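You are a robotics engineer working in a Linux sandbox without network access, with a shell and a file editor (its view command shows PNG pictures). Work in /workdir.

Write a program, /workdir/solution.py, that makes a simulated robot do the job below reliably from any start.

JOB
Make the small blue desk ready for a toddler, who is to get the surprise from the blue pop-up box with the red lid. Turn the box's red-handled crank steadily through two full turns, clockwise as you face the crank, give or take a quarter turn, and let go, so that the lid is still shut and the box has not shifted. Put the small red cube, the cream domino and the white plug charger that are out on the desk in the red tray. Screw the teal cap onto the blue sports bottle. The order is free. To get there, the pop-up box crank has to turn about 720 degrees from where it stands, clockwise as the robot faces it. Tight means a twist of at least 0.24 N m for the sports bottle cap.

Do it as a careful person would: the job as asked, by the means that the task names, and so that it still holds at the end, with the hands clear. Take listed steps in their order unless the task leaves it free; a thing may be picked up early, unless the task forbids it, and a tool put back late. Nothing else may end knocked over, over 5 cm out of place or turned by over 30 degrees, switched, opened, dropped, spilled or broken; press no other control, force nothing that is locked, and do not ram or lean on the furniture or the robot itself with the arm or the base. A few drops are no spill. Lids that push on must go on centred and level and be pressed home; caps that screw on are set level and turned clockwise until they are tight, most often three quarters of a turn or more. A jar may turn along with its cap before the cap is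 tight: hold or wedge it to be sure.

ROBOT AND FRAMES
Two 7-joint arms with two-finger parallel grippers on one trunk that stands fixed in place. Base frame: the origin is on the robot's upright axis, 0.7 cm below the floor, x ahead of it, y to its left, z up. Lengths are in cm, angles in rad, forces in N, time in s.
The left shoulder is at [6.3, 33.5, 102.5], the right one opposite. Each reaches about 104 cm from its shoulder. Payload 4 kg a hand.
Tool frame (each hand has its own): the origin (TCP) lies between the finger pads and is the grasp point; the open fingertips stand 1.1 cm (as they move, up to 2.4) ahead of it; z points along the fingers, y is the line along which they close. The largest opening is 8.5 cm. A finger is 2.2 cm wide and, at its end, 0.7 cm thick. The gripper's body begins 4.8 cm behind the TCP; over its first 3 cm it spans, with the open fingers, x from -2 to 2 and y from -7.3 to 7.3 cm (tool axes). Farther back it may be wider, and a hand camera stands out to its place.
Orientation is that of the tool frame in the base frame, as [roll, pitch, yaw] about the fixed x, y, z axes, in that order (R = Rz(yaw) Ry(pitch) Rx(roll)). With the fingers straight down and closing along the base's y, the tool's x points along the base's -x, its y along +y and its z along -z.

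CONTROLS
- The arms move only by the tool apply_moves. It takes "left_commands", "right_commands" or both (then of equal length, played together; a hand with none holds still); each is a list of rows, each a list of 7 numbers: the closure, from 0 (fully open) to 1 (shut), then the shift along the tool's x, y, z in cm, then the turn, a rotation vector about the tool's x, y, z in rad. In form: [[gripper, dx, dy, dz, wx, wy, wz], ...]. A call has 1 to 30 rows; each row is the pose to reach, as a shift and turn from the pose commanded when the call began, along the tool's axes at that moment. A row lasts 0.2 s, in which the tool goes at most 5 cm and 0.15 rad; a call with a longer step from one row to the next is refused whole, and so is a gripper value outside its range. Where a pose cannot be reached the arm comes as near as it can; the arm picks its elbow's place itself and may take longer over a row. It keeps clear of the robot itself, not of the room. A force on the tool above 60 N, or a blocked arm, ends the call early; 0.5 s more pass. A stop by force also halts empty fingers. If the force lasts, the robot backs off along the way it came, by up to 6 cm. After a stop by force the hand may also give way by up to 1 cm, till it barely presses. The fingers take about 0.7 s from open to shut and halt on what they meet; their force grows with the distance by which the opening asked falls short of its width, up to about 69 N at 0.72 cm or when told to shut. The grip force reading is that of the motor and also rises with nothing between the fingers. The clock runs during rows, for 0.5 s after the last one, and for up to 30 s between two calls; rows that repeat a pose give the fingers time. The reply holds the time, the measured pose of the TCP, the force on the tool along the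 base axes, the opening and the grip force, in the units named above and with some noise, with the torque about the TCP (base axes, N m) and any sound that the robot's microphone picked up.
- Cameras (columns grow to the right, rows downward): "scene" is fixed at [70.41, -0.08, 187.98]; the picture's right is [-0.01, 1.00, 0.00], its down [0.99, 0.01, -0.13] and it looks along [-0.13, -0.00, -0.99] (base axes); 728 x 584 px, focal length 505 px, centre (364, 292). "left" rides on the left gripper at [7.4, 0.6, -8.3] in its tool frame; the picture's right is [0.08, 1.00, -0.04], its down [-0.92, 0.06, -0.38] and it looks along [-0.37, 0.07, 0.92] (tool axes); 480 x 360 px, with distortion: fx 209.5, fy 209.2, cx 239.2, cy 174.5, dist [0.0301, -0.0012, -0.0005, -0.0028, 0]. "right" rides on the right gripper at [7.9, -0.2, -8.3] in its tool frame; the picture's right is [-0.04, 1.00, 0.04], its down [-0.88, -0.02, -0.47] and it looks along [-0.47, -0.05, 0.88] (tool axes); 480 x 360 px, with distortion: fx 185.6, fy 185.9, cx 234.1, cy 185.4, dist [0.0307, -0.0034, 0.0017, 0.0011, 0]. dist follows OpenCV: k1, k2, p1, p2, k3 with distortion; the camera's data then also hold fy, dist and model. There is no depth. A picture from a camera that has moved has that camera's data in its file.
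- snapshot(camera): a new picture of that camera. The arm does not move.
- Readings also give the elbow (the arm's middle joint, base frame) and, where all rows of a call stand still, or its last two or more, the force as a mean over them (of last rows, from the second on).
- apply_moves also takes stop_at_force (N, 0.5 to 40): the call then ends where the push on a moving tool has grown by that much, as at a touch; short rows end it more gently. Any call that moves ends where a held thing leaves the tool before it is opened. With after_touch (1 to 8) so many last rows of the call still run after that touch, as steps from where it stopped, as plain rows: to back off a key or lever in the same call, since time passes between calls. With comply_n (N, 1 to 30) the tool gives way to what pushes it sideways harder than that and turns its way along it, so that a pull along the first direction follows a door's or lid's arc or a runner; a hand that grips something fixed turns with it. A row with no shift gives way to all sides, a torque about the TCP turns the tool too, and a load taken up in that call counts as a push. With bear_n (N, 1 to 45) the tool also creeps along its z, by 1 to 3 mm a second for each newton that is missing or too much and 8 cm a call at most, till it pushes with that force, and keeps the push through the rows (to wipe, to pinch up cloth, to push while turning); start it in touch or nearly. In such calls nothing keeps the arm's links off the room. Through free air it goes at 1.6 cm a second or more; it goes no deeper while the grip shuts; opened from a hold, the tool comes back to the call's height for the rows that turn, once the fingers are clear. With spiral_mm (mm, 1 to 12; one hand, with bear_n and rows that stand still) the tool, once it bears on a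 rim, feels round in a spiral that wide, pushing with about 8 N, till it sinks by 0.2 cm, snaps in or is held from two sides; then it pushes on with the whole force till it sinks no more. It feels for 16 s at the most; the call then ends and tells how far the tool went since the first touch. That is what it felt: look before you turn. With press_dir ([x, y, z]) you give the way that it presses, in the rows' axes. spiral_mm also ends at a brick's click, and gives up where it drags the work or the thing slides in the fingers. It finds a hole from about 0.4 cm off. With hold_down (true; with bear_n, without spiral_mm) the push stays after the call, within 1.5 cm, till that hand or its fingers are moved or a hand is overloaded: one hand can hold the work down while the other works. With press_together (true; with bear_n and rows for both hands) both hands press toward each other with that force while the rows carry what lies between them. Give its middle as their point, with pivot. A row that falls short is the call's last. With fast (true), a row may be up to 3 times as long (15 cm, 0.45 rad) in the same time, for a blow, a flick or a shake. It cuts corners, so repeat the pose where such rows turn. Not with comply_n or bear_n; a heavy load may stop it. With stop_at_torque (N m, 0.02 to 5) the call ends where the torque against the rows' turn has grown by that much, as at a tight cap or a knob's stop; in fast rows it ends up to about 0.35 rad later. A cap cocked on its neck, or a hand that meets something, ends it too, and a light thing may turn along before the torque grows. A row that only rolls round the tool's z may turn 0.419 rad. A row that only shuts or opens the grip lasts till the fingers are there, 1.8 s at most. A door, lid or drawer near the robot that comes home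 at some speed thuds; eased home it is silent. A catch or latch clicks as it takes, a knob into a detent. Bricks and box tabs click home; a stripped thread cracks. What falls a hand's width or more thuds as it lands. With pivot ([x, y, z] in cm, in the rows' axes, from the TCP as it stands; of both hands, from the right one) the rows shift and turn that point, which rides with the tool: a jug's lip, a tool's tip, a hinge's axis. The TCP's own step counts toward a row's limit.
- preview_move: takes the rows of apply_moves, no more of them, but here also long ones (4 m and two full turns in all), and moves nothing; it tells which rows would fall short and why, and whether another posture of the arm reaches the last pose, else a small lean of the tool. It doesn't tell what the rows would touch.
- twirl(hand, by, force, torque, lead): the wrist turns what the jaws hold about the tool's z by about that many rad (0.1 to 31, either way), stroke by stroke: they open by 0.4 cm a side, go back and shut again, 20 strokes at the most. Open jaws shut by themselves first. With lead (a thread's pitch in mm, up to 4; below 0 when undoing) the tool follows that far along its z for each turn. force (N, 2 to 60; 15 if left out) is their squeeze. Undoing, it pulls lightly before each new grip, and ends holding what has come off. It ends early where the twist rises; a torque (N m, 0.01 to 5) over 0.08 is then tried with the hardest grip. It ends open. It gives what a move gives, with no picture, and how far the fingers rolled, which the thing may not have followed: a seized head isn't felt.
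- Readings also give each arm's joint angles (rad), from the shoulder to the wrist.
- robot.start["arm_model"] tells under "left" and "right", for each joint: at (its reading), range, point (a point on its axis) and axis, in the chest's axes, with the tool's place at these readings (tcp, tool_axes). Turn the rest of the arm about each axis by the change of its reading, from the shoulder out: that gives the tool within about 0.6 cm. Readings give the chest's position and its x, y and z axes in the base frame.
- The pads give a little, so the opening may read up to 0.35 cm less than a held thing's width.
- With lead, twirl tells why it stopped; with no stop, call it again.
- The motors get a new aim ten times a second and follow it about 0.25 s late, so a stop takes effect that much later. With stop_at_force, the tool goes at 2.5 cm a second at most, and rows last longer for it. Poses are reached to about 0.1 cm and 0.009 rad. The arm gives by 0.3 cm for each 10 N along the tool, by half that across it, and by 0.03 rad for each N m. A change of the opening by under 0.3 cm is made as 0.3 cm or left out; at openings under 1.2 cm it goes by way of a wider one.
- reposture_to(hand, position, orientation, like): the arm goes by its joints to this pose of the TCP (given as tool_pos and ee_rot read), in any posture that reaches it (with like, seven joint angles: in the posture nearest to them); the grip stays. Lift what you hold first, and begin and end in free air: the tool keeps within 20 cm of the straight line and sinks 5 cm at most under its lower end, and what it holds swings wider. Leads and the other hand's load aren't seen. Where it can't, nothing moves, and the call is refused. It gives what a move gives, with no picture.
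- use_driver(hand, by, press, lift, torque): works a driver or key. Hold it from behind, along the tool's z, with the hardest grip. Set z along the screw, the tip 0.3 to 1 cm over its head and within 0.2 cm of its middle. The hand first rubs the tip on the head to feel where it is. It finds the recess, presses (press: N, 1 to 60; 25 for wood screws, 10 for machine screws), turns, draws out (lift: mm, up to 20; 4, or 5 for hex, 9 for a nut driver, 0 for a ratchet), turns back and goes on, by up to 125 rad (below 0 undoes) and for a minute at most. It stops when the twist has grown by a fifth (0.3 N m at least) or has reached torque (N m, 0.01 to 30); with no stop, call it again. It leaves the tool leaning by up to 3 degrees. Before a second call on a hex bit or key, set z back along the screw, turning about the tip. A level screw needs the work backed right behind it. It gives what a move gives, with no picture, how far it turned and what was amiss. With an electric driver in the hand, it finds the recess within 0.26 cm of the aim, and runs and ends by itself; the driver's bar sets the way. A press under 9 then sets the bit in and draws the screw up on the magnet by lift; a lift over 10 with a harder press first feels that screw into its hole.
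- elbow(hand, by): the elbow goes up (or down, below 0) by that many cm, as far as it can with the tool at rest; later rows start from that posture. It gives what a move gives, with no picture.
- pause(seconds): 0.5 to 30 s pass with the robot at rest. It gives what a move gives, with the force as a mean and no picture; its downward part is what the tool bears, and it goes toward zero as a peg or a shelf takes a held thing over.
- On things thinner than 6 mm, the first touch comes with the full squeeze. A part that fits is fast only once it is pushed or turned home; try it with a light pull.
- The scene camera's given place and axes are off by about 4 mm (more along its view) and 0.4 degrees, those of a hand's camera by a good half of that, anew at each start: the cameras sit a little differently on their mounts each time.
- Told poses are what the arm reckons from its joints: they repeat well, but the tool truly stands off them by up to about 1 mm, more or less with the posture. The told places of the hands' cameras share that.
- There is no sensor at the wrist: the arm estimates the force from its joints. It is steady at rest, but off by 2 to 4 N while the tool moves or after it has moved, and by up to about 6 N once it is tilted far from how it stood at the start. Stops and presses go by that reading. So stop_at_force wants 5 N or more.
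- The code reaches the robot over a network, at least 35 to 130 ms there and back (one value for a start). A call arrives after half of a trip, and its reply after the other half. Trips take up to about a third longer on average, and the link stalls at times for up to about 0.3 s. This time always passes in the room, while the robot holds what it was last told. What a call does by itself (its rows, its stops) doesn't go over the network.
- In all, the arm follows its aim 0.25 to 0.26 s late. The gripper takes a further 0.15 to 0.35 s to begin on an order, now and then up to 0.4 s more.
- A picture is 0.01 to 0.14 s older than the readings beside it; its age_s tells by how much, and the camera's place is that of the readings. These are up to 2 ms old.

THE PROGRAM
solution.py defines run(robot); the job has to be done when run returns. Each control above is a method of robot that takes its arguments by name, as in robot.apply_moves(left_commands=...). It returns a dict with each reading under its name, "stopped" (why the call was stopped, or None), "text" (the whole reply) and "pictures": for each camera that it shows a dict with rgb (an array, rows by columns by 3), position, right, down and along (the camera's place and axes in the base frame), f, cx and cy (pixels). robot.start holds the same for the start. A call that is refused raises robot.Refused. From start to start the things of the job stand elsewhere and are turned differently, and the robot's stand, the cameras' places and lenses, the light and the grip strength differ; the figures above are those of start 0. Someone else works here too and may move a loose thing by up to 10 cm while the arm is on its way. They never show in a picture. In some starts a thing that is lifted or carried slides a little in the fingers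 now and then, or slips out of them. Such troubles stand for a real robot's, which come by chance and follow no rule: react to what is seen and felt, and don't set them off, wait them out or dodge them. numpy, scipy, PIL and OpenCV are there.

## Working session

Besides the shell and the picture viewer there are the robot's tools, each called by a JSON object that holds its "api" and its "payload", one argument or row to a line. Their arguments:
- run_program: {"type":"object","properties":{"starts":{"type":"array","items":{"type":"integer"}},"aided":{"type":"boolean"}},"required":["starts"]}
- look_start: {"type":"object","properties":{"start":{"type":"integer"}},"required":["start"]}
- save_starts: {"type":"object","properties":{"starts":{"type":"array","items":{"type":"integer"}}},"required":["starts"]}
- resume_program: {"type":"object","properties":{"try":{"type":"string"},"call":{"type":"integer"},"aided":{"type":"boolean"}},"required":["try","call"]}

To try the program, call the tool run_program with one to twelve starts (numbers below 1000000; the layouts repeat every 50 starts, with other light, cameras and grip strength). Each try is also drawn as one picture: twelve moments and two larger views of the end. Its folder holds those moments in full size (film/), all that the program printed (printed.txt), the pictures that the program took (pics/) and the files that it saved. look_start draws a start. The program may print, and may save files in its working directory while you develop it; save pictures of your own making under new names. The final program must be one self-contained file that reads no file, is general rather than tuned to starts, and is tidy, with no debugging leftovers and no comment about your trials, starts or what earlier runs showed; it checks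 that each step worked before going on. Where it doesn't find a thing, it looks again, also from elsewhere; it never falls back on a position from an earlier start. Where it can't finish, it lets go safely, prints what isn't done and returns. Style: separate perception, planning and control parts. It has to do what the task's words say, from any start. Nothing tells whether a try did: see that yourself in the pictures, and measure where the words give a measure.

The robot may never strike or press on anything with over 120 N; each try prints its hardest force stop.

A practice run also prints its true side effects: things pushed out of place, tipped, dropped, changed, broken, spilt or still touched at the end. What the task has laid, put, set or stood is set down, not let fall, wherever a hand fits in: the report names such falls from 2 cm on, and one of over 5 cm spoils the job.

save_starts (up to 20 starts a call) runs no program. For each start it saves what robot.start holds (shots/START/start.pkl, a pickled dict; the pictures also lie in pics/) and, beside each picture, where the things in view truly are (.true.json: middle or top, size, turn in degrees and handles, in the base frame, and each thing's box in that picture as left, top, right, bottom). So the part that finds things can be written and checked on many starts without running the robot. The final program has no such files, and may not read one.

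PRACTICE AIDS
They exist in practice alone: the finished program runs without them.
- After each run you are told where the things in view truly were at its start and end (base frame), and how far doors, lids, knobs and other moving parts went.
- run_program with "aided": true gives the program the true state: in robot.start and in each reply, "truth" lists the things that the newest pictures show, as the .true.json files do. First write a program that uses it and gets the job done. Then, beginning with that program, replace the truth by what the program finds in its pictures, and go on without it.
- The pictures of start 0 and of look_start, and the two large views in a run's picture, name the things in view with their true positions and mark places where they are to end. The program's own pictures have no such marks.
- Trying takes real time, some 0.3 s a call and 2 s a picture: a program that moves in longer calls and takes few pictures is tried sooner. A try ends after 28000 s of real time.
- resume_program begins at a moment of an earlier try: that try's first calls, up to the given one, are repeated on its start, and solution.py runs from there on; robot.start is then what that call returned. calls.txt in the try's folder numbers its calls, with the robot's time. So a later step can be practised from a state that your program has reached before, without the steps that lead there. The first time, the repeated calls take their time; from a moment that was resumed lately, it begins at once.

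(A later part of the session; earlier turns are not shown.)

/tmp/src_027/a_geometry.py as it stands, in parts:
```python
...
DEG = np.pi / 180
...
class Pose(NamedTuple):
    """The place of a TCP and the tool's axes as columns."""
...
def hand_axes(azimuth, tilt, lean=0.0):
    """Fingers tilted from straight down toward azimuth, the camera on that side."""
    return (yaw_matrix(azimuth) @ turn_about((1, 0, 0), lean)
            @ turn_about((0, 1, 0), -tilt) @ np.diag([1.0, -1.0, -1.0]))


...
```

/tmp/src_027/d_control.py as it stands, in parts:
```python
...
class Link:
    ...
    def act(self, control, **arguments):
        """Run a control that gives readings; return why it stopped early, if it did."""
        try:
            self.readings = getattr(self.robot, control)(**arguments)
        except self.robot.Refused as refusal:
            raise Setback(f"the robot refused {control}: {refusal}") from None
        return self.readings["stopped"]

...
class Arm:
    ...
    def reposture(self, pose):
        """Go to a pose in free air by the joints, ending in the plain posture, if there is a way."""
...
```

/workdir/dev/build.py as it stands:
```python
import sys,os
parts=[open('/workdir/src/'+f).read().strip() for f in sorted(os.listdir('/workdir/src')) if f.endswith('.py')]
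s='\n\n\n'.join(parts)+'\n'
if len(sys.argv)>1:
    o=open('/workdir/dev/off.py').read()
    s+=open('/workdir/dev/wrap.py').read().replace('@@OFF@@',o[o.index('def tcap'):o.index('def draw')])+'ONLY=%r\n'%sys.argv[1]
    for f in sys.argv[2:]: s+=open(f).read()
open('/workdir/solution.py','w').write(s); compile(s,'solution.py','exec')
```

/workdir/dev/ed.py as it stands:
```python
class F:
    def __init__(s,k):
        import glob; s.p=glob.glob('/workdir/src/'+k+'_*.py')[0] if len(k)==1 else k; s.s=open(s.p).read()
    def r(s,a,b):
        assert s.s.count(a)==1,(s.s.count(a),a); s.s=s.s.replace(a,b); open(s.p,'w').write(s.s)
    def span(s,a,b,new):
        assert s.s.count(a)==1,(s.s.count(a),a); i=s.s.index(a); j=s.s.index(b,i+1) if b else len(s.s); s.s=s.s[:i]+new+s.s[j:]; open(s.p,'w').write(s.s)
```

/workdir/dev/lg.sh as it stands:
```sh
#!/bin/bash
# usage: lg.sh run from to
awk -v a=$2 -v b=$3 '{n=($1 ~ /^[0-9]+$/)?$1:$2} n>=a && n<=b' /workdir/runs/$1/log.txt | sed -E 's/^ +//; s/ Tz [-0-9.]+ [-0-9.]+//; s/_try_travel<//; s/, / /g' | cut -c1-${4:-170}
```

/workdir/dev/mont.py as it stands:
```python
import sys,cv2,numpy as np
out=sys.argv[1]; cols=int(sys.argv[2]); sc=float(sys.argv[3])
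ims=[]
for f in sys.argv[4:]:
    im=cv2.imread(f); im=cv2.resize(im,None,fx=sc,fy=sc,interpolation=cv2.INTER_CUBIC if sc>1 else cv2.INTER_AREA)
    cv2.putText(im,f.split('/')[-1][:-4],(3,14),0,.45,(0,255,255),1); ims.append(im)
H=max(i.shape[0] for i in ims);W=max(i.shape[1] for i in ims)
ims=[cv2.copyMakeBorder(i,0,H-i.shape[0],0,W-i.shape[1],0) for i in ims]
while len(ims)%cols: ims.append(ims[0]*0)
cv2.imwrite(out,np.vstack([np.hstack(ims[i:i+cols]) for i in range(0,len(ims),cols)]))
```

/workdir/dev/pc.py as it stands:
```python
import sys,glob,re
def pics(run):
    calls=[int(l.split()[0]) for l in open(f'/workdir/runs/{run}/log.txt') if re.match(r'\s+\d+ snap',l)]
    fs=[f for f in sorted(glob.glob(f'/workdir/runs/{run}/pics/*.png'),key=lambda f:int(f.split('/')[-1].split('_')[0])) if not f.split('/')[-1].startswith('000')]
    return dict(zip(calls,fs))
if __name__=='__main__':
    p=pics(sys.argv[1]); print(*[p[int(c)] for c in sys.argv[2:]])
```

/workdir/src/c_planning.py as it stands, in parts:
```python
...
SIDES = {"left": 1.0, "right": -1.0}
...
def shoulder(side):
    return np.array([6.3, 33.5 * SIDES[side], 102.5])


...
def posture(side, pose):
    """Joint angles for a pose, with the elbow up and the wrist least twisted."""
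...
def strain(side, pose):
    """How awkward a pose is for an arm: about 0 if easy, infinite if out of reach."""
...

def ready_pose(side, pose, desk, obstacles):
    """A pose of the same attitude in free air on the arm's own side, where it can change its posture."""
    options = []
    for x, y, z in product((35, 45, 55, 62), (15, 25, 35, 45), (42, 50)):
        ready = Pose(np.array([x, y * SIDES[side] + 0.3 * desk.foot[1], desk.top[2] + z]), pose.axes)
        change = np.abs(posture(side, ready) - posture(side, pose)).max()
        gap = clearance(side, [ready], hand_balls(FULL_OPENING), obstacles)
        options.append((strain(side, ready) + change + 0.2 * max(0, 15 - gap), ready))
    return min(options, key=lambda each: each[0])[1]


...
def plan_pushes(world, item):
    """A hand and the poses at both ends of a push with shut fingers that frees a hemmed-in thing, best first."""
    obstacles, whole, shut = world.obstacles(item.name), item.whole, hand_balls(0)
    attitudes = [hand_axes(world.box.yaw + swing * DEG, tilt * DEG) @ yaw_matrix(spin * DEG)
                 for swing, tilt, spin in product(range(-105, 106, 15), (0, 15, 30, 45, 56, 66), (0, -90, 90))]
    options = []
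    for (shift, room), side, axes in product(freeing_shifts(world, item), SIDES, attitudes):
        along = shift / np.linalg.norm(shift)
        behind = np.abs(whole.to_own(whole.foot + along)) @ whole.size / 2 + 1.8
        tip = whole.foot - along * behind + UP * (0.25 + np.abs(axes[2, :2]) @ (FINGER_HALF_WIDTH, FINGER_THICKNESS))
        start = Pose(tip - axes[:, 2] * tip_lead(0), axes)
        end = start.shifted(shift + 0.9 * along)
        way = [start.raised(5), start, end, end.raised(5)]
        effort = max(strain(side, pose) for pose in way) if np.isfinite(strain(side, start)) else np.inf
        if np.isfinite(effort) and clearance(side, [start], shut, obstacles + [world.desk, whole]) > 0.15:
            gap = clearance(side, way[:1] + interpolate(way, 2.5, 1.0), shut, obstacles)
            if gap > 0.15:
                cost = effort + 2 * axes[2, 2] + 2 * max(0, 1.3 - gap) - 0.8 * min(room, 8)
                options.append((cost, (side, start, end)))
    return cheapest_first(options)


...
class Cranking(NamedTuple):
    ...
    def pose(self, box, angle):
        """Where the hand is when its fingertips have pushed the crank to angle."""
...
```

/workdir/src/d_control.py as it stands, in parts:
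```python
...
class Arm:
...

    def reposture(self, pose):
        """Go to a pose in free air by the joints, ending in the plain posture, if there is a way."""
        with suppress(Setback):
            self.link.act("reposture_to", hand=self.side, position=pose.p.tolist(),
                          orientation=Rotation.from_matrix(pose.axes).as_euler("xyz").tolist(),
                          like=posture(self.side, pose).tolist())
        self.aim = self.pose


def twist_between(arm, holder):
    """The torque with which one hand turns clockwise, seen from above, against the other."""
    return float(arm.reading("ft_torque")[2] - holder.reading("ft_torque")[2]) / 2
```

```bash
cd /workdir && python3 - <<'E'
exec(open('/workdir/dev/ed.py').read()); e=F('c')
e.r("product(range(-105, 106, 15), (0, 15, 30, 45, 56, 66), (0, -90, 90))","product(range(-135, 136, 15), (0, 15, 30, 45, 56, 66), (0, -90, 90))")
e.r('''def ready_pose(side, pose, desk, obstacles):''','''def straight_wrist_pose(side):
    """A pose in front of the shoulder from which the wrist can bend either way."""
    return Pose(shoulder(side) + (44.0, 0.0, 21.0), hand_axes(0.0, 75 * DEG))


def ready_pose(side, pose, desk, obstacles):''')
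e=F('d')
e.span('    def reposture(self, pose):','def twist_between','''    def reposture(self, pose):
        """Go to a pose in free air by the joints, ending in the plain posture, if there is a way."""
        if not self._try_reposture(pose) and self._try_reposture(straight_wrist_pose(self.side)):
            self._try_reposture(pose)
        self.aim = self.pose

    def _try_reposture(self, pose):
        try:
            self.link.act("reposture_to", hand=self.side, position=pose.p.tolist(),
                          orientation=Rotation.from_matrix(pose.axes).as_euler("xyz").tolist(),
                          like=posture(self.side, pose).tolist())
        except Setback:
            return False
        return True


''')
E
python3 -c "
exec(open('/workdir/dev/off.py').read())
for s in SIDES: print(posture(s,straight_wrist_pose(s)),strain(s,straight_wrist_pose(s)))"
dev/lg.sh 027_start114 144 186 170; dev/lg.sh 027_start114 212 240 170; grep -c REFUSED runs/02[357]*/log.txt | grep -v ':0'
```

```text
[-0.   -0.38  0.    2.28  0.   -0.06  0.  ] 1.3933525340631974
[ 0.   -0.38  0.    2.28 -0.   -0.06 -0.  ] 1.3933525340631974
144 R move<settle<_pick_cap t 281.6 [52.32 -49.35 76.67] F [-0.5 -0.5 -3.9] w 8.52 0.1  
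145 R move<settle<_pick_cap t 282.4 [52.34 -49.35 76.55] F [-0.6 -0.3 -2.8] w 8.52 0.0  
146 R feel<_pick_cap t 285.9 [52.61 -45.83 70.0] F [-1.2 -0.5 -1.3] w 8.52 0.1  
147 R grip<_pick_cap<_holding_cap t 287.9 [52.58 -45.86 70.05] F [-0.7 -0.5 1.4] w 5.93 87.5  
# 147 _pick_cap (no truth)
148 R move<_holding_cap<__enter__<enter_context t 289.5 [52.54 -45.84 74.03] F [0.2 -0.3 -3.4] w 5.93 87.8  
150 R move<travel<_holding_cap t 292.5 [65.51 -29.03 94.56] F [-2.5 0.6 -2.8] w 5.88 86.3 J -0.3 0.5 -0.1 2.0 -1.9 0.4 2.4 E 139 
152 R move<travel<_aim_cap t 293.3 [65.52 -29.37 94.56] F [-0.6 2.7 -1.8] w 5.88 86.7 J -0.3 0.5 -0.1 2.0 -1.9 0.5 2.4 E 139 
153 snap right view<_aim_cap<_set_cap
155 R move<travel<_aim_cap t 294.7 [68.98 -36.6 94.59] F [-0.9 2.4 -2.3] w 5.88 87.0 J -0.4 0.6 -0.1 1.9 -1.6 0.5 2.2 E 137 
156 snap right view<_aim_cap<_set_cap
# 156 _aim_cap (no truth)
157 R move<_engage t 297.6 [80.41 -26.41 94.5] F [-2.4 -1.0 -1.5] w 5.88 86.8  
158 R move<settle<_engage t 298.4 [80.45 -26.51 93.87] F [0.2 -0.2 -0.3] w 5.88 87.1  
159 R move<settle<_engage t 299.1 [80.42 -26.43 93.92] F [0.6 0.0 -1.3] w 5.88 87.5  
160 R feel<_engage t 301.2 [80.35 -26.43 92.09] F [0.6 0.8 -1.3] w 5.88 86.7  
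161 R feel<_engage t 307.8 [80.13 -26.56 91.38] F [0.8 1.6 -2.2] w 5.88 86.7  
162 R feel<_engage t 312.1 [80.36 -26.41 91.67] F [-1.9 -0.3 4.7] w 5.88 86.9  
163 R _engage<_set_cap t 315.3 [80.33 -26.39 91.66] F [1.6 0.2 -1.1] w 5.88 86.4  
164 R feel<_resists_pull<_engage t 317.2 [80.4 -26.42 93.33] F [-0.1 0.5 -3.4] w 5.88 86.4  
165 R move<_engage t 318.4 [80.32 -26.41 94.45] F [-1.6 1.4 -3.6] w 5.88 87.2  
# 165 _engage 0.1s False cap - bot -
167 R move<travel<_aim_cap t 320.8 [65.48 -29.37 94.62] F [-2.6 1.0 -2.0] w 5.88 85.0 J -0.1 0.5 0.1 2.0 -1.9 0.6 2.4 E 139 
168 snap right view<_aim_cap<_set_cap
170 R move<travel<_aim_cap t 322.2 [68.9 -36.55 94.56] F [-1.1 2.4 -0.9] w 5.88 85.2 J -0.3 0.6 0.1 1.9 -1.7 0.6 2.2 E 137 
171 snap right view<_aim_cap<_set_cap
# 171 _aim_cap (no truth)
172 R move<_engage t 325.5 [80.38 -26.25 94.6] F [-0.4 -0.9 -1.2] w 5.88 85.2  
173 R move<settle<_engage t 326.2 [80.34 -26.55 94.05] F [-1.3 0.5 -1.0] w 5.88 85.3  
174 R move<settle<_engage t 327.0 [80.37 -26.3 94.18] F [-1.3 0.0 -3.0] w 5.88 85.3  
175 R move<settle<_engage t 327.9 [80.37 -26.46 93.95] F [-1.0 0.7 -1.8] w 5.88 85.7  
176 R feel<_engage t 329.9 [80.25 -26.45 92.25] F [0.1 1.0 -0.4] w 5.88 84.9  
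177 R feel<_engage t 336.4 [80.12 -26.5 91.5] F [0.4 2.8 -1.2] w 5.88 85.1  
178 R feel<_engage t 338.1 [80.49 -26.33 91.52] F [-0.8 0.8 -0.4] w 5.88 84.5  STOP in row 5 (right hand): F by as muc
179 R _engage<_set_cap t 341.2 [80.44 -26.4 91.53] F [1.7 -0.3 0.6] w 5.88 84.4  
180 R feel<_resists_pull<_engage t 343.2 [80.38 -26.41 93.05] F [0.7 0.5 -3.0] w 5.88 84.9  
181 R move<_engage t 344.3 [80.44 -26.38 94.49] F [0.4 0.8 -4.2] w 5.88 84.5  
# 181 _engage 0.1s False cap - bot -
182 R move<carrying<__exit__<_holding_cap t 345.2 [80.42 -26.3 96.45] F [1.5 0.1 -2.9] w 5.88 85.1  
184 R move<travel<carrying t 350.2 [52.64 -45.96 72.01] F [-1.2 0.3 0.1] w 5.88 84.4 J -0.5 1.3 0.5 1.3 -1.1 1.6 2.8 E 114 
185 R raise_elbow<travel<carrying<__ex t 351.5 [52.63 -45.96 72.05] F [-0.7 0.2 -2.3] w 5.88 84.7 J -0.6 1.2 0.2 1.3 -0.9 1.5 2.7 E 116 
186 R feel<_lower_load<carrying t 352.8 [52.64 -45.93 70.01] F [-1.3 0.3 -0.4] w 5.88 84.5  
213 R move<travel<_pick_cap t 413.2 [52.25 -49.98 76.44] F [-0.4 -0.4 -1.8] w 8.52 0.0 J -0.7 1.2 0.1 1.2 -0.7 1.5 2.6 E 118 
214 snap right view<_pick_cap<_holding_cap<__enter__
215 R move<settle<_pick_cap t 414.0 [52.26 -50.24 76.62] F [-0.3 1.5 -1.9] w 8.52 0.1  
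216 R feel<_pick_cap t 417.6 [52.5 -46.81 70.02] F [-2.9 -0.5 0.1] w 8.52 0.1  
217 R grip<_pick_cap<_holding_cap t 419.6 [52.57 -46.79 70.08] F [-3.1 -0.6 1.7] w 5.93 87.3  
# 217 _pick_cap (no truth)
218 R move<_holding_cap<__enter__<enter_context t 421.2 [52.54 -46.79 74.03] F [-2.2 -0.1 -3.4] w 5.93 87.4  
220 R move<travel<_holding_cap t 424.6 [66.11 -31.75 94.45] F [-1.0 1.3 -3.5] w 5.93 87.4 J -0.3 0.6 -0.0 1.9 -1.5 0.7 2.2 E 137 
222 R move<travel<_aim_cap t 426.4 [66.2 -31.79 94.47] F [-0.3 1.5 -3.9] w 5.93 88.1 J -0.3 0.6 -0.0 1.9 -1.5 0.7 2.2 E 137 
223 snap right view<_aim_cap<_set_cap
225 R move<travel<_aim_cap t 427.9 [70.78 -38.34 94.57] F [-2.8 1.3 -2.5] w 5.93 87.6 J -0.4 0.7 0.0 1.7 -1.4 0.8 2.1 E 135 
226 snap right view<_aim_cap<_set_cap
# 226 _aim_cap (no truth)
227 R move<_engage t 430.6 [79.95 -26.75 94.59] F [-1.6 0.8 -2.0] w 5.93 87.4  
228 R move<settle<_engage t 431.3 [79.95 -26.73 94.1] F [-1.2 1.0 -3.2] w 5.93 87.7  
229 R feel<_engage t 433.5 [79.95 -26.75 92.22] F [-1.2 -1.2 -1.1] w 5.93 88.0  
230 R feel<_engage t 440.0 [79.89 -26.75 91.73] F [3.7 2.3 -1.0] w 5.93 86.8  
231 R feel<_engage t 443.1 [80.05 -26.68 91.73] F [0.0 1.4 -2.4] w 5.93 87.3  STOP in row 13 (right hand): F by as mu
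232 R _engage<_set_cap t 446.3 [79.91 -26.43 91.72] F [2.3 0.9 -3.2] w 5.93 87.4  
233 R feel<_resists_pull<_engage t 448.0 [79.83 -26.51 91.68] F [-1.1 0.7 -6.9] w 5.93 87.5  STOP in row 5 (right hand): F by as muc
234 R move<_resists_pull<_engage t 448.8 [79.87 -26.48 91.69] F [-1.7 -0.8 -6.6] w 5.93 87.0  
# 234 _engage 0.1s True cap - bot -
235 R open_to<_set_cap t 450.5 [79.85 -26.5 91.73] F [-0.6 1.1 -3.3] w 8.47 0.0  
236 R move<_set_cap t 452.7 [72.81 -26.45 92.73] F [1.6 -0.2 -2.9] w 8.47 0.1  
238 R move<travel<_screw t 455.5 [77.51 -32.79 90.39] F [-0.3 -1.1 -3.2] w 8.47 0.1 J -0.3 1.3 0.3 1.0 -1.7 1.6 2.2 E 114 
239 R move<settle<_gripping_cap<__enter__ t 457.4 [80.42 -26.52 90.27] F [0.5 -1.4 -3.3] w 8.47 0.1  
240 R grip<_gripping_cap<__enter__<_tighten t 459.5 [80.38 -26.48 90.26] F [0.1 0.4 -3.5] w 6.0 87.7  
runs/023_start104/log.txt:1
runs/027_start115/log.txt:3
```

```bash
cd /workdir && python3 dev/mont.py v/m1.png 3 1.1 $(python3 dev/pc.py 027_start114 153 168 223 156 171 226); dev/lg.sh 027_start114 124 143 150;  dev/lg.sh 027_start114 204 212 150
```

```text
124 snap right view<_carry<carry_to
# 124 corr 0.92 -
125 R feel<carry_to t 241.5 [80.28 -26.44 89.54] F [1.1 0.5 -3.7] w 5.4 87.9  
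126 R open_to<carry_to t 242.7 [80.26 -26.45 89.43] F [1.4 0.2 -2.6] w 8.52 0.0  
127 R move<carry_to t 245.0 [72.48 -24.5 89.42] F [3.0 1.2 -3.2] w 8.52 0.0  
129 R move<rest<carry_to t 247.2 [61.87 -21.77 109.66] F [0.8 -0.2 -1.7] w 8.52 0.1 J 0.4 0.4 -0.2 2.2 -1.0 -1.1 0.5 E 141 
130 R reposture<rest<carry_to t 255.0 [37.99 -42.56 116.98] F [2.3 0.3 -2.9] w 8.52 0.1 J -1.1 -0.3 0.0 2.1 -0.9 1.3 1.7 E 143 
# 130 carry_to 0.7s cap - bot -
131 L reposture<travel<reach_round_bottle<reach_ro t 262.1 [62.01 18.24 109.69] F [4.5 -0.6 1.1] w 8.52 0.1 J -0.3 0.6 0.0 1.9 1.5 -1.4 -0.7 E 136 
133 L move<travel<reach_round_bottle t 265.7 [76.1 -18.56 79.28] F [3.5 -1.0 0.7] w 8.52 0.0 J 0.3 1.5 -0.2 1.0 1.0 -1.0 -0.4 E 105 
134 snap left view<reach_round_bottle<reach_round_bottle<_
135 L move<reach_round_bottle<reach_round_bottle<_ t 267.1 [77.34 -21.01 79.92] F [3.3 -0.5 0.5] w 8.52 0.1  
136 snap left view<reach_round_bottle<reach_round_bottle<_
137 L move<reach_round_bottle<reach_round_bottle<_ t 269.8 [80.22 -26.71 79.91] F [3.3 1.9 -0.3] w 8.52 0.1  
# 137 reach_round az -63 tilt 86 1 
138 L grip<_holding_bottle<__enter__<enter_context t 272.1 [80.24 -26.67 79.95] F [2.8 1.9 -0.2] w 6.41 86.9  
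139 L pressing_down<__enter__<_holding_bottle<__en t 274.2 [80.5 -26.86 79.94] F [2.4 1.7 11.4] w 6.41 86.6  
140 R reposture<travel<_pick_cap<_holding_cap t 277.4 [62.03 -21.75 109.72] F [-1.0 -1.5 -1.3] w 8.52 0.0 J -0.2 0.6 -0.0 1.2 -0.9 1.5 1.9 E 136 
142 R move<travel<_pick_cap t 280.8 [52.19 -49.3 76.47] F [-0.4 -0.6 -2.4] w 8.52 0.1 J -0.7 1.2 0.1 1.2 -0.7 1.5 2.6 E 118 
143 snap right view<_pick_cap<_holding_cap<__enter__
204 L move<travel<reach_round_bottle t 396.4 [75.97 -18.33 79.0] F [3.7 0.0 0.5] w 8.52 0.0 J 0.3 1.5 -0.2 1.0 1.0 -1.0 -0.4 E 106 
205 snap left view<reach_round_bottle<reach_round_bottle<_
206 L move<reach_round_bottle<reach_round_bottle<_ t 398.8 [77.33 -21.13 79.72] F [4.9 0.0 1.8] w 8.52 0.0  
207 snap left view<reach_round_bottle<reach_round_bottle<_
208 L move<reach_round_bottle<reach_round_bottle<_ t 401.9 [80.41 -26.57 79.8] F [4.5 -1.5 -1.1] w 8.52 0.0  
# 208 reach_round az -63 tilt 86 1 
209 L grip<_holding_bottle<__enter__<enter_context t 404.5 [80.3 -26.58 79.77] F [4.8 -1.3 -1.0] w 6.41 88.1  
210 L pressing_down<__enter__<_holding_bottle<__en t 406.7 [80.57 -26.89 79.76] F [2.8 -1.6 11.9] w 6.41 87.0  
211 R reposture<travel<_pick_cap<_holding_cap t 409.6 [54.98 -21.78 117.66] F [-0.4 -2.2 -0.9] w 8.52 0.0 J -0.3 0.4 -0.0 1.3 -0.9 1.6 1.8 E 140 
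```

View /workdir/v/m1.png

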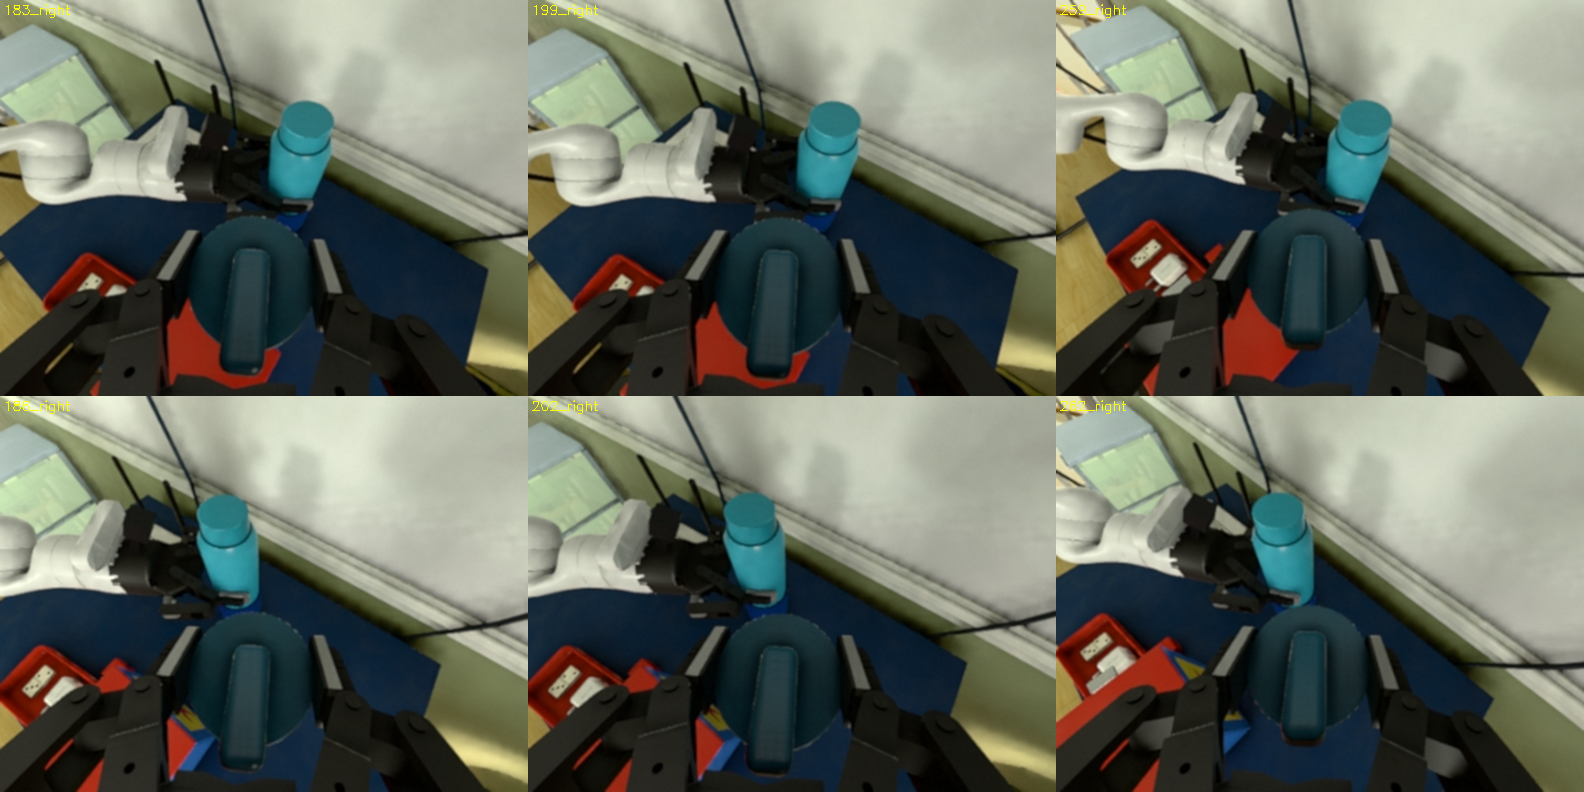

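```bash
cd /workdir && python3 dev/build.py dhucw && grep -n "straight_wrist_pose" solution.py
```

```text
1267:def straight_wrist_pose(side):
2024:        if not self._try_reposture(pose) and self._try_reposture(straight_wrist_pose(self.side)):
```

{"api": "run_program", "payload": {
  "starts": [114,115,110,111,112,117,118,150,166]
}}

```text
start 114: the program ran to its end; ended at 577 s after 329 calls; force stops 0; side effects: none; picture: runs/028_start114/film.png
truly, at the start (base frame, cm): pop-up box crank middle [48.8, -26.3, 76.6], turned to 0.0 degrees (shut 0.0, open 360.0); cube block middle [61.9, -16.6, 68.9], turned 88.0 degrees; domino tray middle [54.6, -10.2, 68.7], turned 92.0 degrees; domino middle [67.4, -3.6, 68.0], turned 176.0 degrees; domino tray top [54.6, -10.2, 68.0], turned 92.0 degrees; plug charger middle [67.4, 3.5, 68.7], turned -174.0 degrees; sports bottle middle [77.9, -50.7, 79.2], turned 78.0 degrees; pop-up box lid middle [57.2, -26.9, 80.1], turned to 0.5 degrees (shut 0.0, open 115.0); sports bottle cap middle [52.6, -45.6, 70.0], turned -96.0 degrees; pop-up box middle [57.2, -27.1, 73.7], turned 174.0 degrees
truly, at the end (base frame, cm): pop-up box crank middle [49.0, -26.3, 76.6], turned to 723.2 degrees (shut 0.0, open 360.0); cube block middle [55.4, -15.5, 69.3], turned -178.0 degrees; domino tray middle [54.6, -10.0, 68.7], turned 92.0 degrees; domino middle [54.6, -5.8, 68.3], turned -178.0 degrees; domino tray top [54.6, -10.0, 68.0], turned 92.0 degrees; plug charger middle [54.9, -11.4, 69.0], turned -178.0 degrees; sports bottle middle [77.8, -50.5, 79.2], turned 78.0 degrees; pop-up box lid middle [57.4, -26.9, 80.0], turned to 0.0 degrees (shut 0.0, open 115.0)
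truly, parts that move: pop-up box crank turns from 0 (shut) to 360 (open) degrees: 0 at the start, 0 to 723.2 on the way, 723.2 at the end; pop-up box lid turns from 0 (shut) to 115 (open) degrees: 0.5 at the start, 0 to 0.5 on the way, 0 at the end; small desk drawer slides from 0 (shut) to 280 (open) mm: 0 at the start, 0 to 0 on the way, 0 at the end; pop-up box frog slides from 0 (shut) to 93 (open) mm: 1 at the start, 1 to 1 on the way, 1 at the end
Setback in screwing the cap onto the bottle: the bottle slid in the fingers.
The desk is ready.

start 115: the program ran to its end; ended at 622 s after 345 calls; force stops 0; side effects: none; picture: runs/028_start115/film.png
truly, at the start (base frame, cm): pop-up box crank middle [52.6, -25.2, 84.9], turned to 0.0 degrees (shut 0.0, open 360.0); cube block middle [68.3, -35.1, 76.2], turned -167.0 degrees; domino tray middle [62.6, -0.4, 76.0], turned 130.0 degrees; domino middle [56.6, 15.9, 75.1], turned -72.0 degrees; domino tray top [62.6, -0.4, 75.1], turned 130.0 degrees; plug charger middle [66.6, 19.5, 75.9], turned -28.0 degrees; sports bottle middle [79.5, -32.3, 87.9], turned 57.0 degrees; pop-up box lid middle [62.1, -24.5, 88.7], turned to 0.5 degrees (shut 0.0, open 115.0)
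truly, at the end (base frame, cm): pop-up box crank middle [52.7, -25.2, 84.9], turned to 721.9 degrees (shut 0.0, open 360.0); cube block middle [61.8, 1.0, 76.7], turned -155.0 degrees; domino tray middle [62.7, -0.3, 76.0], turned 130.0 degrees; domino middle [58.5, 4.7, 75.5], turned -140.0 degrees; domino tray top [62.7, -0.3, 75.1], turned 130.0 degrees; plug charger middle [65.7, -4.3, 76.3], turned 25.0 degrees; sports bottle middle [79.6, -32.5, 87.9], turned 57.0 degrees; pop-up box lid middle [62.2, -24.5, 88.7], turned to 0.1 degrees (shut 0.0, open 115.0)
truly, parts that move: pop-up box crank turns from 0 (shut) to 360 (open) degrees: 0 at the start, 0 to 721.9 on the way, 721.9 at the end; pop-up box lid turns from 0 (shut) to 115 (open) degrees: 0.5 at the start, 0 to 0.5 on the way, 0.1 at the end; small desk drawer slides from 0 (shut) to 317 (open) mm: 0 at the start, 0 to 0 on the way, 0 at the end; pop-up box frog slides from 0 (shut) to 106 (open) mm: 1.2 at the start, 1.1 to 1.2 on the way, 1.2 at the end
Setback in putting the charger in the tray: the left hand lost what it held.
The desk is ready.

start 110: the program ran to its end; ended at 575 s after 315 calls; force stops 0; side effects: none; picture: runs/028_start110/film.png
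truly, at the start (base frame, cm): pop-up box crank middle [50.9, 0.4, 76.7], turned to 0.0 degrees (shut 0.0, open 360.0); cube block middle [64.2, 33.4, 69.0], turned -140.0 degrees; domino tray middle [55.5, 19.3, 68.7], turned 96.0 degrees; domino middle [70.1, 27.2, 68.0], turned -53.0 degrees; domino tray top [55.5, 19.3, 68.0], turned 96.0 degrees; plug charger middle [51.6, 36.6, 68.7], turned 82.0 degrees; sports bottle middle [90.6, -22.7, 78.8], turned 32.0 degrees; pop-up box lid middle [59.4, 0.7, 80.2], turned to 0.5 degrees (shut 0.0, open 115.0); sports bottle cap middle [57.1, -18.5, 70.0], turned -89.0 degrees; pop-up box middle [59.4, 0.6, 73.7], turned -179.0 degrees
truly, at the end (base frame, cm): pop-up box crank middle [51.1, 0.2, 76.7], turned to 722.8 degrees (shut 0.0, open 360.0); cube block middle [55.6, 19.7, 69.3], turned 81.0 degrees; domino tray middle [55.5, 19.3, 68.7], turned 96.0 degrees; domino middle [55.1, 23.4, 68.4], turned 7.0 degrees; domino tray top [55.5, 19.3, 68.0], turned 96.0 degrees; plug charger middle [55.8, 15.0, 69.1], turned -9.0 degrees; sports bottle middle [90.7, -22.7, 78.8], turned 31.0 degrees
truly, parts that move: pop-up box crank turns from 0 (shut) to 360 (open) degrees: 0 at the start, 0 to 722.8 on the way, 722.8 at the end; pop-up box lid turns from 0 (shut) to 115 (open) degrees: 0.5 at the start, 0 to 0.5 on the way, 0 at the end; small desk drawer slides from 0 (shut) to 282 (open) mm: 0 at the start, 0 to 0 on the way, 0 at the end; pop-up box frog slides from 0 (shut) to 94 (open) mm: 1 at the start, 1 to 1 on the way, 1 at the end
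The desk is ready.

start 111: the program ran to its end; ended at 593 s after 331 calls; force stops 0; side effects: none; picture: runs/028_start111/film.png
truly, at the start (base frame, cm): pop-up box crank middle [52.8, -22.4, 85.5], turned to 0.0 degrees (shut 0.0, open 360.0); cube block middle [78.7, -17.6, 76.9], turned 49.0 degrees; domino tray middle [62.8, -3.0, 76.7], turned 12.0 degrees; domino middle [73.1, 20.4, 75.8], turned 54.0 degrees; domino tray top [62.8, -3.0, 75.8], turned 12.0 degrees; plug charger middle [56.4, 12.5, 76.6], turned -94.0 degrees; sports bottle middle [69.1, -36.6, 88.7], turned 67.0 degrees; pop-up box lid middle [62.3, -22.4, 89.4], turned to 0.5 degrees (shut 0.0, open 115.0)
truly, at the end (base frame, cm): pop-up box crank middle [52.8, -22.3, 85.5], turned to 718.8 degrees (shut 0.0, open 360.0); cube block middle [64.2, -2.7, 77.4], turned 102.0 degrees; domino tray middle [62.8, -3.1, 76.7], turned 12.0 degrees; domino middle [69.3, -1.7, 76.2], turned 102.0 degrees; domino tray top [62.8, -3.1, 75.8], turned 12.0 degrees; plug charger middle [58.0, -4.0, 77.0], turned -93.0 degrees; sports bottle middle [70.7, -36.8, 88.7], turned 71.0 degrees; sports bottle cap middle [70.9, -36.5, 102.9], turned 60.0 degrees; pop-up box lid middle [62.3, -22.4, 89.4], turned to 0.0 degrees (shut 0.0, open 115.0)
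truly, parts that move: pop-up box crank turns from 0 (shut) to 360 (open) degrees: 0 at the start, 0 to 718.8 on the way, 718.8 at the end; pop-up box lid turns from 0 (shut) to 115 (open) degrees: 0.5 at the start, 0 to 0.5 on the way, 0 at the end; small desk drawer slides from 0 (shut) to 316 (open) mm: 0 at the start, 0 to 0 on the way, 0 at the end; pop-up box frog slides from 0 (shut) to 105 (open) mm: 1.1 at the start, 1.1 to 1.1 on the way, 1.1 at the end
Setback in screwing the cap onto the bottle: the bottle slid in the fingers.
The desk is ready.

start 112: the program ran to its end; ended at 526 s after 280 calls; force stops 0; side effects: none; picture: runs/028_start112/film.png
truly, at the start (base frame, cm): pop-up box crank middle [49.8, 5.0, 75.7], turned to 0.0 degrees (shut 0.0, open 360.0); cube block middle [57.2, 17.3, 68.0], turned -54.0 degrees; domino tray middle [61.8, 27.3, 67.8], turned 168.0 degrees; domino middle [68.2, 37.6, 67.0], turned -9.0 degrees; domino tray top [61.8, 27.3, 67.0], turned 168.0 degrees; plug charger middle [60.9, 41.1, 67.7], turned 142.0 degrees; sports bottle middle [80.1, -15.5, 78.2], turned -167.0 degrees; pop-up box lid middle [58.3, 5.1, 79.1], turned to 0.5 degrees (shut 0.0, open 115.0); pop-up box middle [58.3, 4.9, 72.7], turned 180.0 degrees; sports bottle cap middle [55.4, -14.0, 69.0], turned -90.0 degrees
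truly, at the end (base frame, cm): pop-up box crank middle [49.9, 4.2, 75.5], turned to 741.8 degrees (shut 0.0, open 360.0); cube block middle [61.6, 27.3, 68.4], turned -11.0 degrees; domino tray middle [61.5, 27.4, 67.8], turned 168.0 degrees; domino middle [57.4, 28.0, 67.3], turned 78.0 degrees; domino tray top [61.5, 27.4, 67.0], turned 168.0 degrees; plug charger middle [65.9, 26.3, 68.1], turned -102.0 degrees; sports bottle middle [80.2, -15.7, 78.2], turned -167.0 degrees
truly, parts that move: pop-up box crank turns from 0 (shut) to 360 (open) degrees: 0 at the start, 0 to 741.8 on the way, 741.8 at the end; pop-up box lid turns from 0 (shut) to 115 (open) degrees: 0.5 at the start, 0 to 0.5 on the way, 0 at the end; small desk drawer slides from 0 (shut) to 281 (open) mm: 0 at the start, 0 to 0 on the way, 0 at the end; pop-up box frog slides from 0 (shut) to 94 (open) mm: 1 at the start, 1 to 1 on the way, 1 at the end
The desk is ready.

start 117: the program ran to its end; ended at 555 s after 328 calls; force stops 0; side effects: none; picture: runs/028_start117/film.png
truly, at the start (base frame, cm): pop-up box crank middle [56.1, -8.6, 76.7], turned to 0.0 degrees (shut 0.0, open 360.0); cube block middle [66.4, 5.9, 68.9], turned 141.0 degrees; domino tray middle [65.2, 15.7, 68.7], turned -167.0 degrees; domino middle [71.8, 28.0, 67.9], turned 164.0 degrees; domino tray top [65.2, 15.7, 67.9], turned -167.0 degrees; plug charger middle [63.1, 27.9, 68.6], turned -12.0 degrees; sports bottle middle [92.5, -14.0, 79.4], turned -122.0 degrees; pop-up box lid middle [64.6, -7.6, 80.2], turned to 0.5 degrees (shut 0.0, open 115.0)
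truly, at the end (base frame, cm): pop-up box crank middle [56.3, -8.8, 76.7], turned to 726.8 degrees (shut 0.0, open 360.0); cube block middle [66.1, 15.7, 69.3], turned -166.0 degrees; domino tray middle [65.2, 15.7, 68.7], turned -167.0 degrees; domino middle [69.6, 16.6, 68.3], turned 102.0 degrees; domino tray top [65.2, 15.7, 67.9], turned -167.0 degrees; plug charger middle [61.1, 14.6, 69.0], turned -77.0 degrees; sports bottle middle [92.6, -14.2, 79.4], turned -122.0 degrees
truly, parts that move: pop-up box crank turns from 0 (shut) to 360 (open) degrees: 0 at the start, 0 to 726.8 on the way, 726.8 at the end; pop-up box lid turns from 0 (shut) to 115 (open) degrees: 0.5 at the start, 0 to 0.5 on the way, 0 at the end; small desk drawer slides from 0 (shut) to 285 (open) mm: 0 at the start, 0 to 0 on the way, 0 at the end; pop-up box frog slides from 0 (shut) to 95 (open) mm: 1 at the start, 1 to 1 on the way, 1 at the end
The desk is ready.

start 118: the program ran to its end; ended at 607 s after 329 calls; force stops 0; side effects: none; picture: runs/028_start118/film.png
truly, at the start (base frame, cm): pop-up box crank middle [43.4, -32.3, 86.0], turned to 0.0 degrees (shut 0.0, open 360.0); cube block middle [70.7, -23.5, 77.3], turned -132.0 degrees; domino tray middle [48.4, -9.3, 77.1], turned 126.0 degrees; domino middle [66.2, -8.4, 76.2], turned 134.0 degrees; domino tray top [48.4, -9.3, 76.2], turned 126.0 degrees; plug charger middle [54.9, 9.3, 77.0], turned 45.0 degrees; sports bottle middle [71.2, -40.9, 88.8], turned 167.0 degrees; pop-up box lid middle [53.0, -33.2, 90.0], turned to 0.5 degrees (shut 0.0, open 115.0)
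truly, at the end (base frame, cm): pop-up box crank middle [43.4, -32.6, 86.0], turned to 727.1 degrees (shut 0.0, open 360.0); cube block middle [48.4, -9.3, 77.7], turned 125.0 degrees; domino tray middle [48.4, -9.3, 77.1], turned 126.0 degrees; domino middle [51.6, -13.3, 76.6], turned -144.0 degrees; domino tray top [48.4, -9.3, 76.2], turned 126.0 degrees; plug charger middle [46.1, -5.8, 77.4], turned 35.0 degrees; sports bottle middle [71.2, -40.9, 88.8], turned 168.0 degrees; pop-up box lid middle [53.0, -33.2, 89.9], turned to 0.0 degrees (shut 0.0, open 115.0); sports bottle cap middle [71.3, -40.6, 102.6], turned 82.0 degrees; pop-up box middle [53.0, -33.4, 82.7], turned 173.0 degrees
truly, parts that move: pop-up box crank turns from 0 (shut) to 360 (open) degrees: 0 at the start, 0 to 727.1 on the way, 727.1 at the end; pop-up box lid turns from 0 (shut) to 115 (open) degrees: 0.5 at the start, 0 to 0.5 on the way, 0 at the end; small desk drawer slides from 0 (shut) to 320 (open) mm: 0 at the start, 0 to 0 on the way, 0 at the end; pop-up box frog slides from 0 (shut) to 107 (open) mm: 1.1 at the start, 1.1 to 1.1 on the way, 1.1 at the end
Setback in putting the domino in the tray: there is no way for the hands to do it.
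Setback in putting the domino in the tray: there is no way for the hands to do it.
The desk is ready.

start 150: the program ran to its end; ended at 562 s after 305 calls; force stops 0; side effects: none; picture: runs/028_start150/film.png
truly, at the start (base frame, cm): pop-up box crank middle [50.6, -0.9, 86.8], turned to 0.0 degrees (shut 0.0, open 360.0); cube block middle [69.3, 8.8, 78.2], turned -135.0 degrees; domino tray middle [59.9, 28.9, 77.9], turned -28.0 degrees; domino middle [67.8, 36.6, 77.0], turned 175.0 degrees; domino tray top [59.9, 28.9, 77.0], turned -28.0 degrees; plug charger middle [57.6, 41.5, 77.9], turned -42.0 degrees; sports bottle middle [82.4, -19.0, 90.2], turned -172.0 degrees; pop-up box lid middle [60.2, -0.7, 90.7], turned to 0.5 degrees (shut 0.0, open 115.0); sports bottle cap middle [57.0, -22.4, 79.4], turned -90.0 degrees; pop-up box middle [60.2, -0.9, 83.5], turned 180.0 degrees
truly, at the end (base frame, cm): pop-up box crank middle [50.8, -0.9, 86.8], turned to 717.5 degrees (shut 0.0, open 360.0); cube block middle [64.4, 26.3, 78.6], turned -119.0 degrees; domino tray middle [59.9, 28.9, 77.9], turned -28.0 degrees; domino middle [60.7, 28.4, 77.4], turned 152.0 degrees; domino tray top [59.9, 28.9, 77.0], turned -28.0 degrees; plug charger middle [55.6, 31.1, 78.3], turned 62.0 degrees; sports bottle middle [82.4, -19.0, 90.2], turned -171.0 degrees; pop-up box lid middle [60.3, -0.9, 90.7], turned to 0.0 degrees (shut 0.0, open 115.0)
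truly, parts that move: pop-up box crank turns from 0 (shut) to 360 (open) degrees: 0 at the start, 0 to 717.5 on the way, 717.5 at the end; pop-up box lid turns from 0 (shut) to 115 (open) degrees: 0.5 at the start, 0 to 0.5 on the way, 0 at the end; small desk drawer slides from 0 (shut) to 318 (open) mm: 0 at the start, 0 to 0 on the way, 0 at the end; pop-up box frog slides from 0 (shut) to 106 (open) mm: 1.1 at the start, 1.1 to 1.1 on the way, 1.1 at the end
Setback in putting the domino in the tray: the domino isn't where it was.
Setback in putting the domino in the tray: the domino isn't where it was.
Setback in putting the domino in the tray: the domino isn't where it was.
The desk is ready.

start 166: the program ran to its end; ended at 524 s after 301 calls; force stops 0; side effects: none; picture: runs/028_start166/film.png
truly, at the start (base frame, cm): pop-up box crank middle [50.8, -9.6, 76.4], turned to 0.0 degrees (shut 0.0, open 360.0); cube block middle [78.4, 6.1, 68.6], turned 125.0 degrees; domino tray middle [61.3, 12.7, 68.4], turned -45.0 degrees; domino middle [54.6, 23.6, 67.7], turned -166.0 degrees; domino tray top [61.3, 12.7, 67.7], turned -45.0 degrees; plug charger middle [59.6, 1.4, 68.4], turned -75.0 degrees; sports bottle middle [80.2, -11.2, 78.5], turned -175.0 degrees; pop-up box lid middle [59.2, -9.1, 79.8], turned to 0.5 degrees (shut 0.0, open 115.0); pop-up box middle [59.2, -9.2, 73.4], turned -177.0 degrees; sports bottle cap middle [57.3, -28.3, 69.6], turned -87.0 degrees
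truly, at the end (base frame, cm): pop-up box crank middle [50.8, -9.5, 76.4], turned to 716.7 degrees (shut 0.0, open 360.0); cube block middle [61.0, 13.2, 69.0], turned 135.0 degrees; domino tray middle [61.4, 12.7, 68.4], turned -45.0 degrees; domino middle [58.3, 15.4, 68.0], turned -135.0 degrees; domino tray top [61.4, 12.7, 67.7], turned -45.0 degrees; plug charger middle [64.0, 10.2, 68.7], turned -135.0 degrees; sports bottle middle [80.3, -11.3, 78.5], turned -174.0 degrees
truly, parts that move: pop-up box crank turns from 0 (shut) to 360 (open) degrees: 0 at the start, 0 to 716.7 on the way, 716.7 at the end; pop-up box lid turns from 0 (shut) to 115 (open) degrees: 0.5 at the start, 0 to 0.5 on the way, 0 at the end; small desk drawer slides from 0 (shut) to 281 (open) mm: 0 at the start, 0 to 0 on the way, 0 at the end; pop-up box frog slides from 0 (shut) to 94 (open) mm: 1 at the start, 1 to 1 on the way, 1 at the end
Setback in putting the domino in the tray: the domino isn't where it was.
The desk is ready.
```

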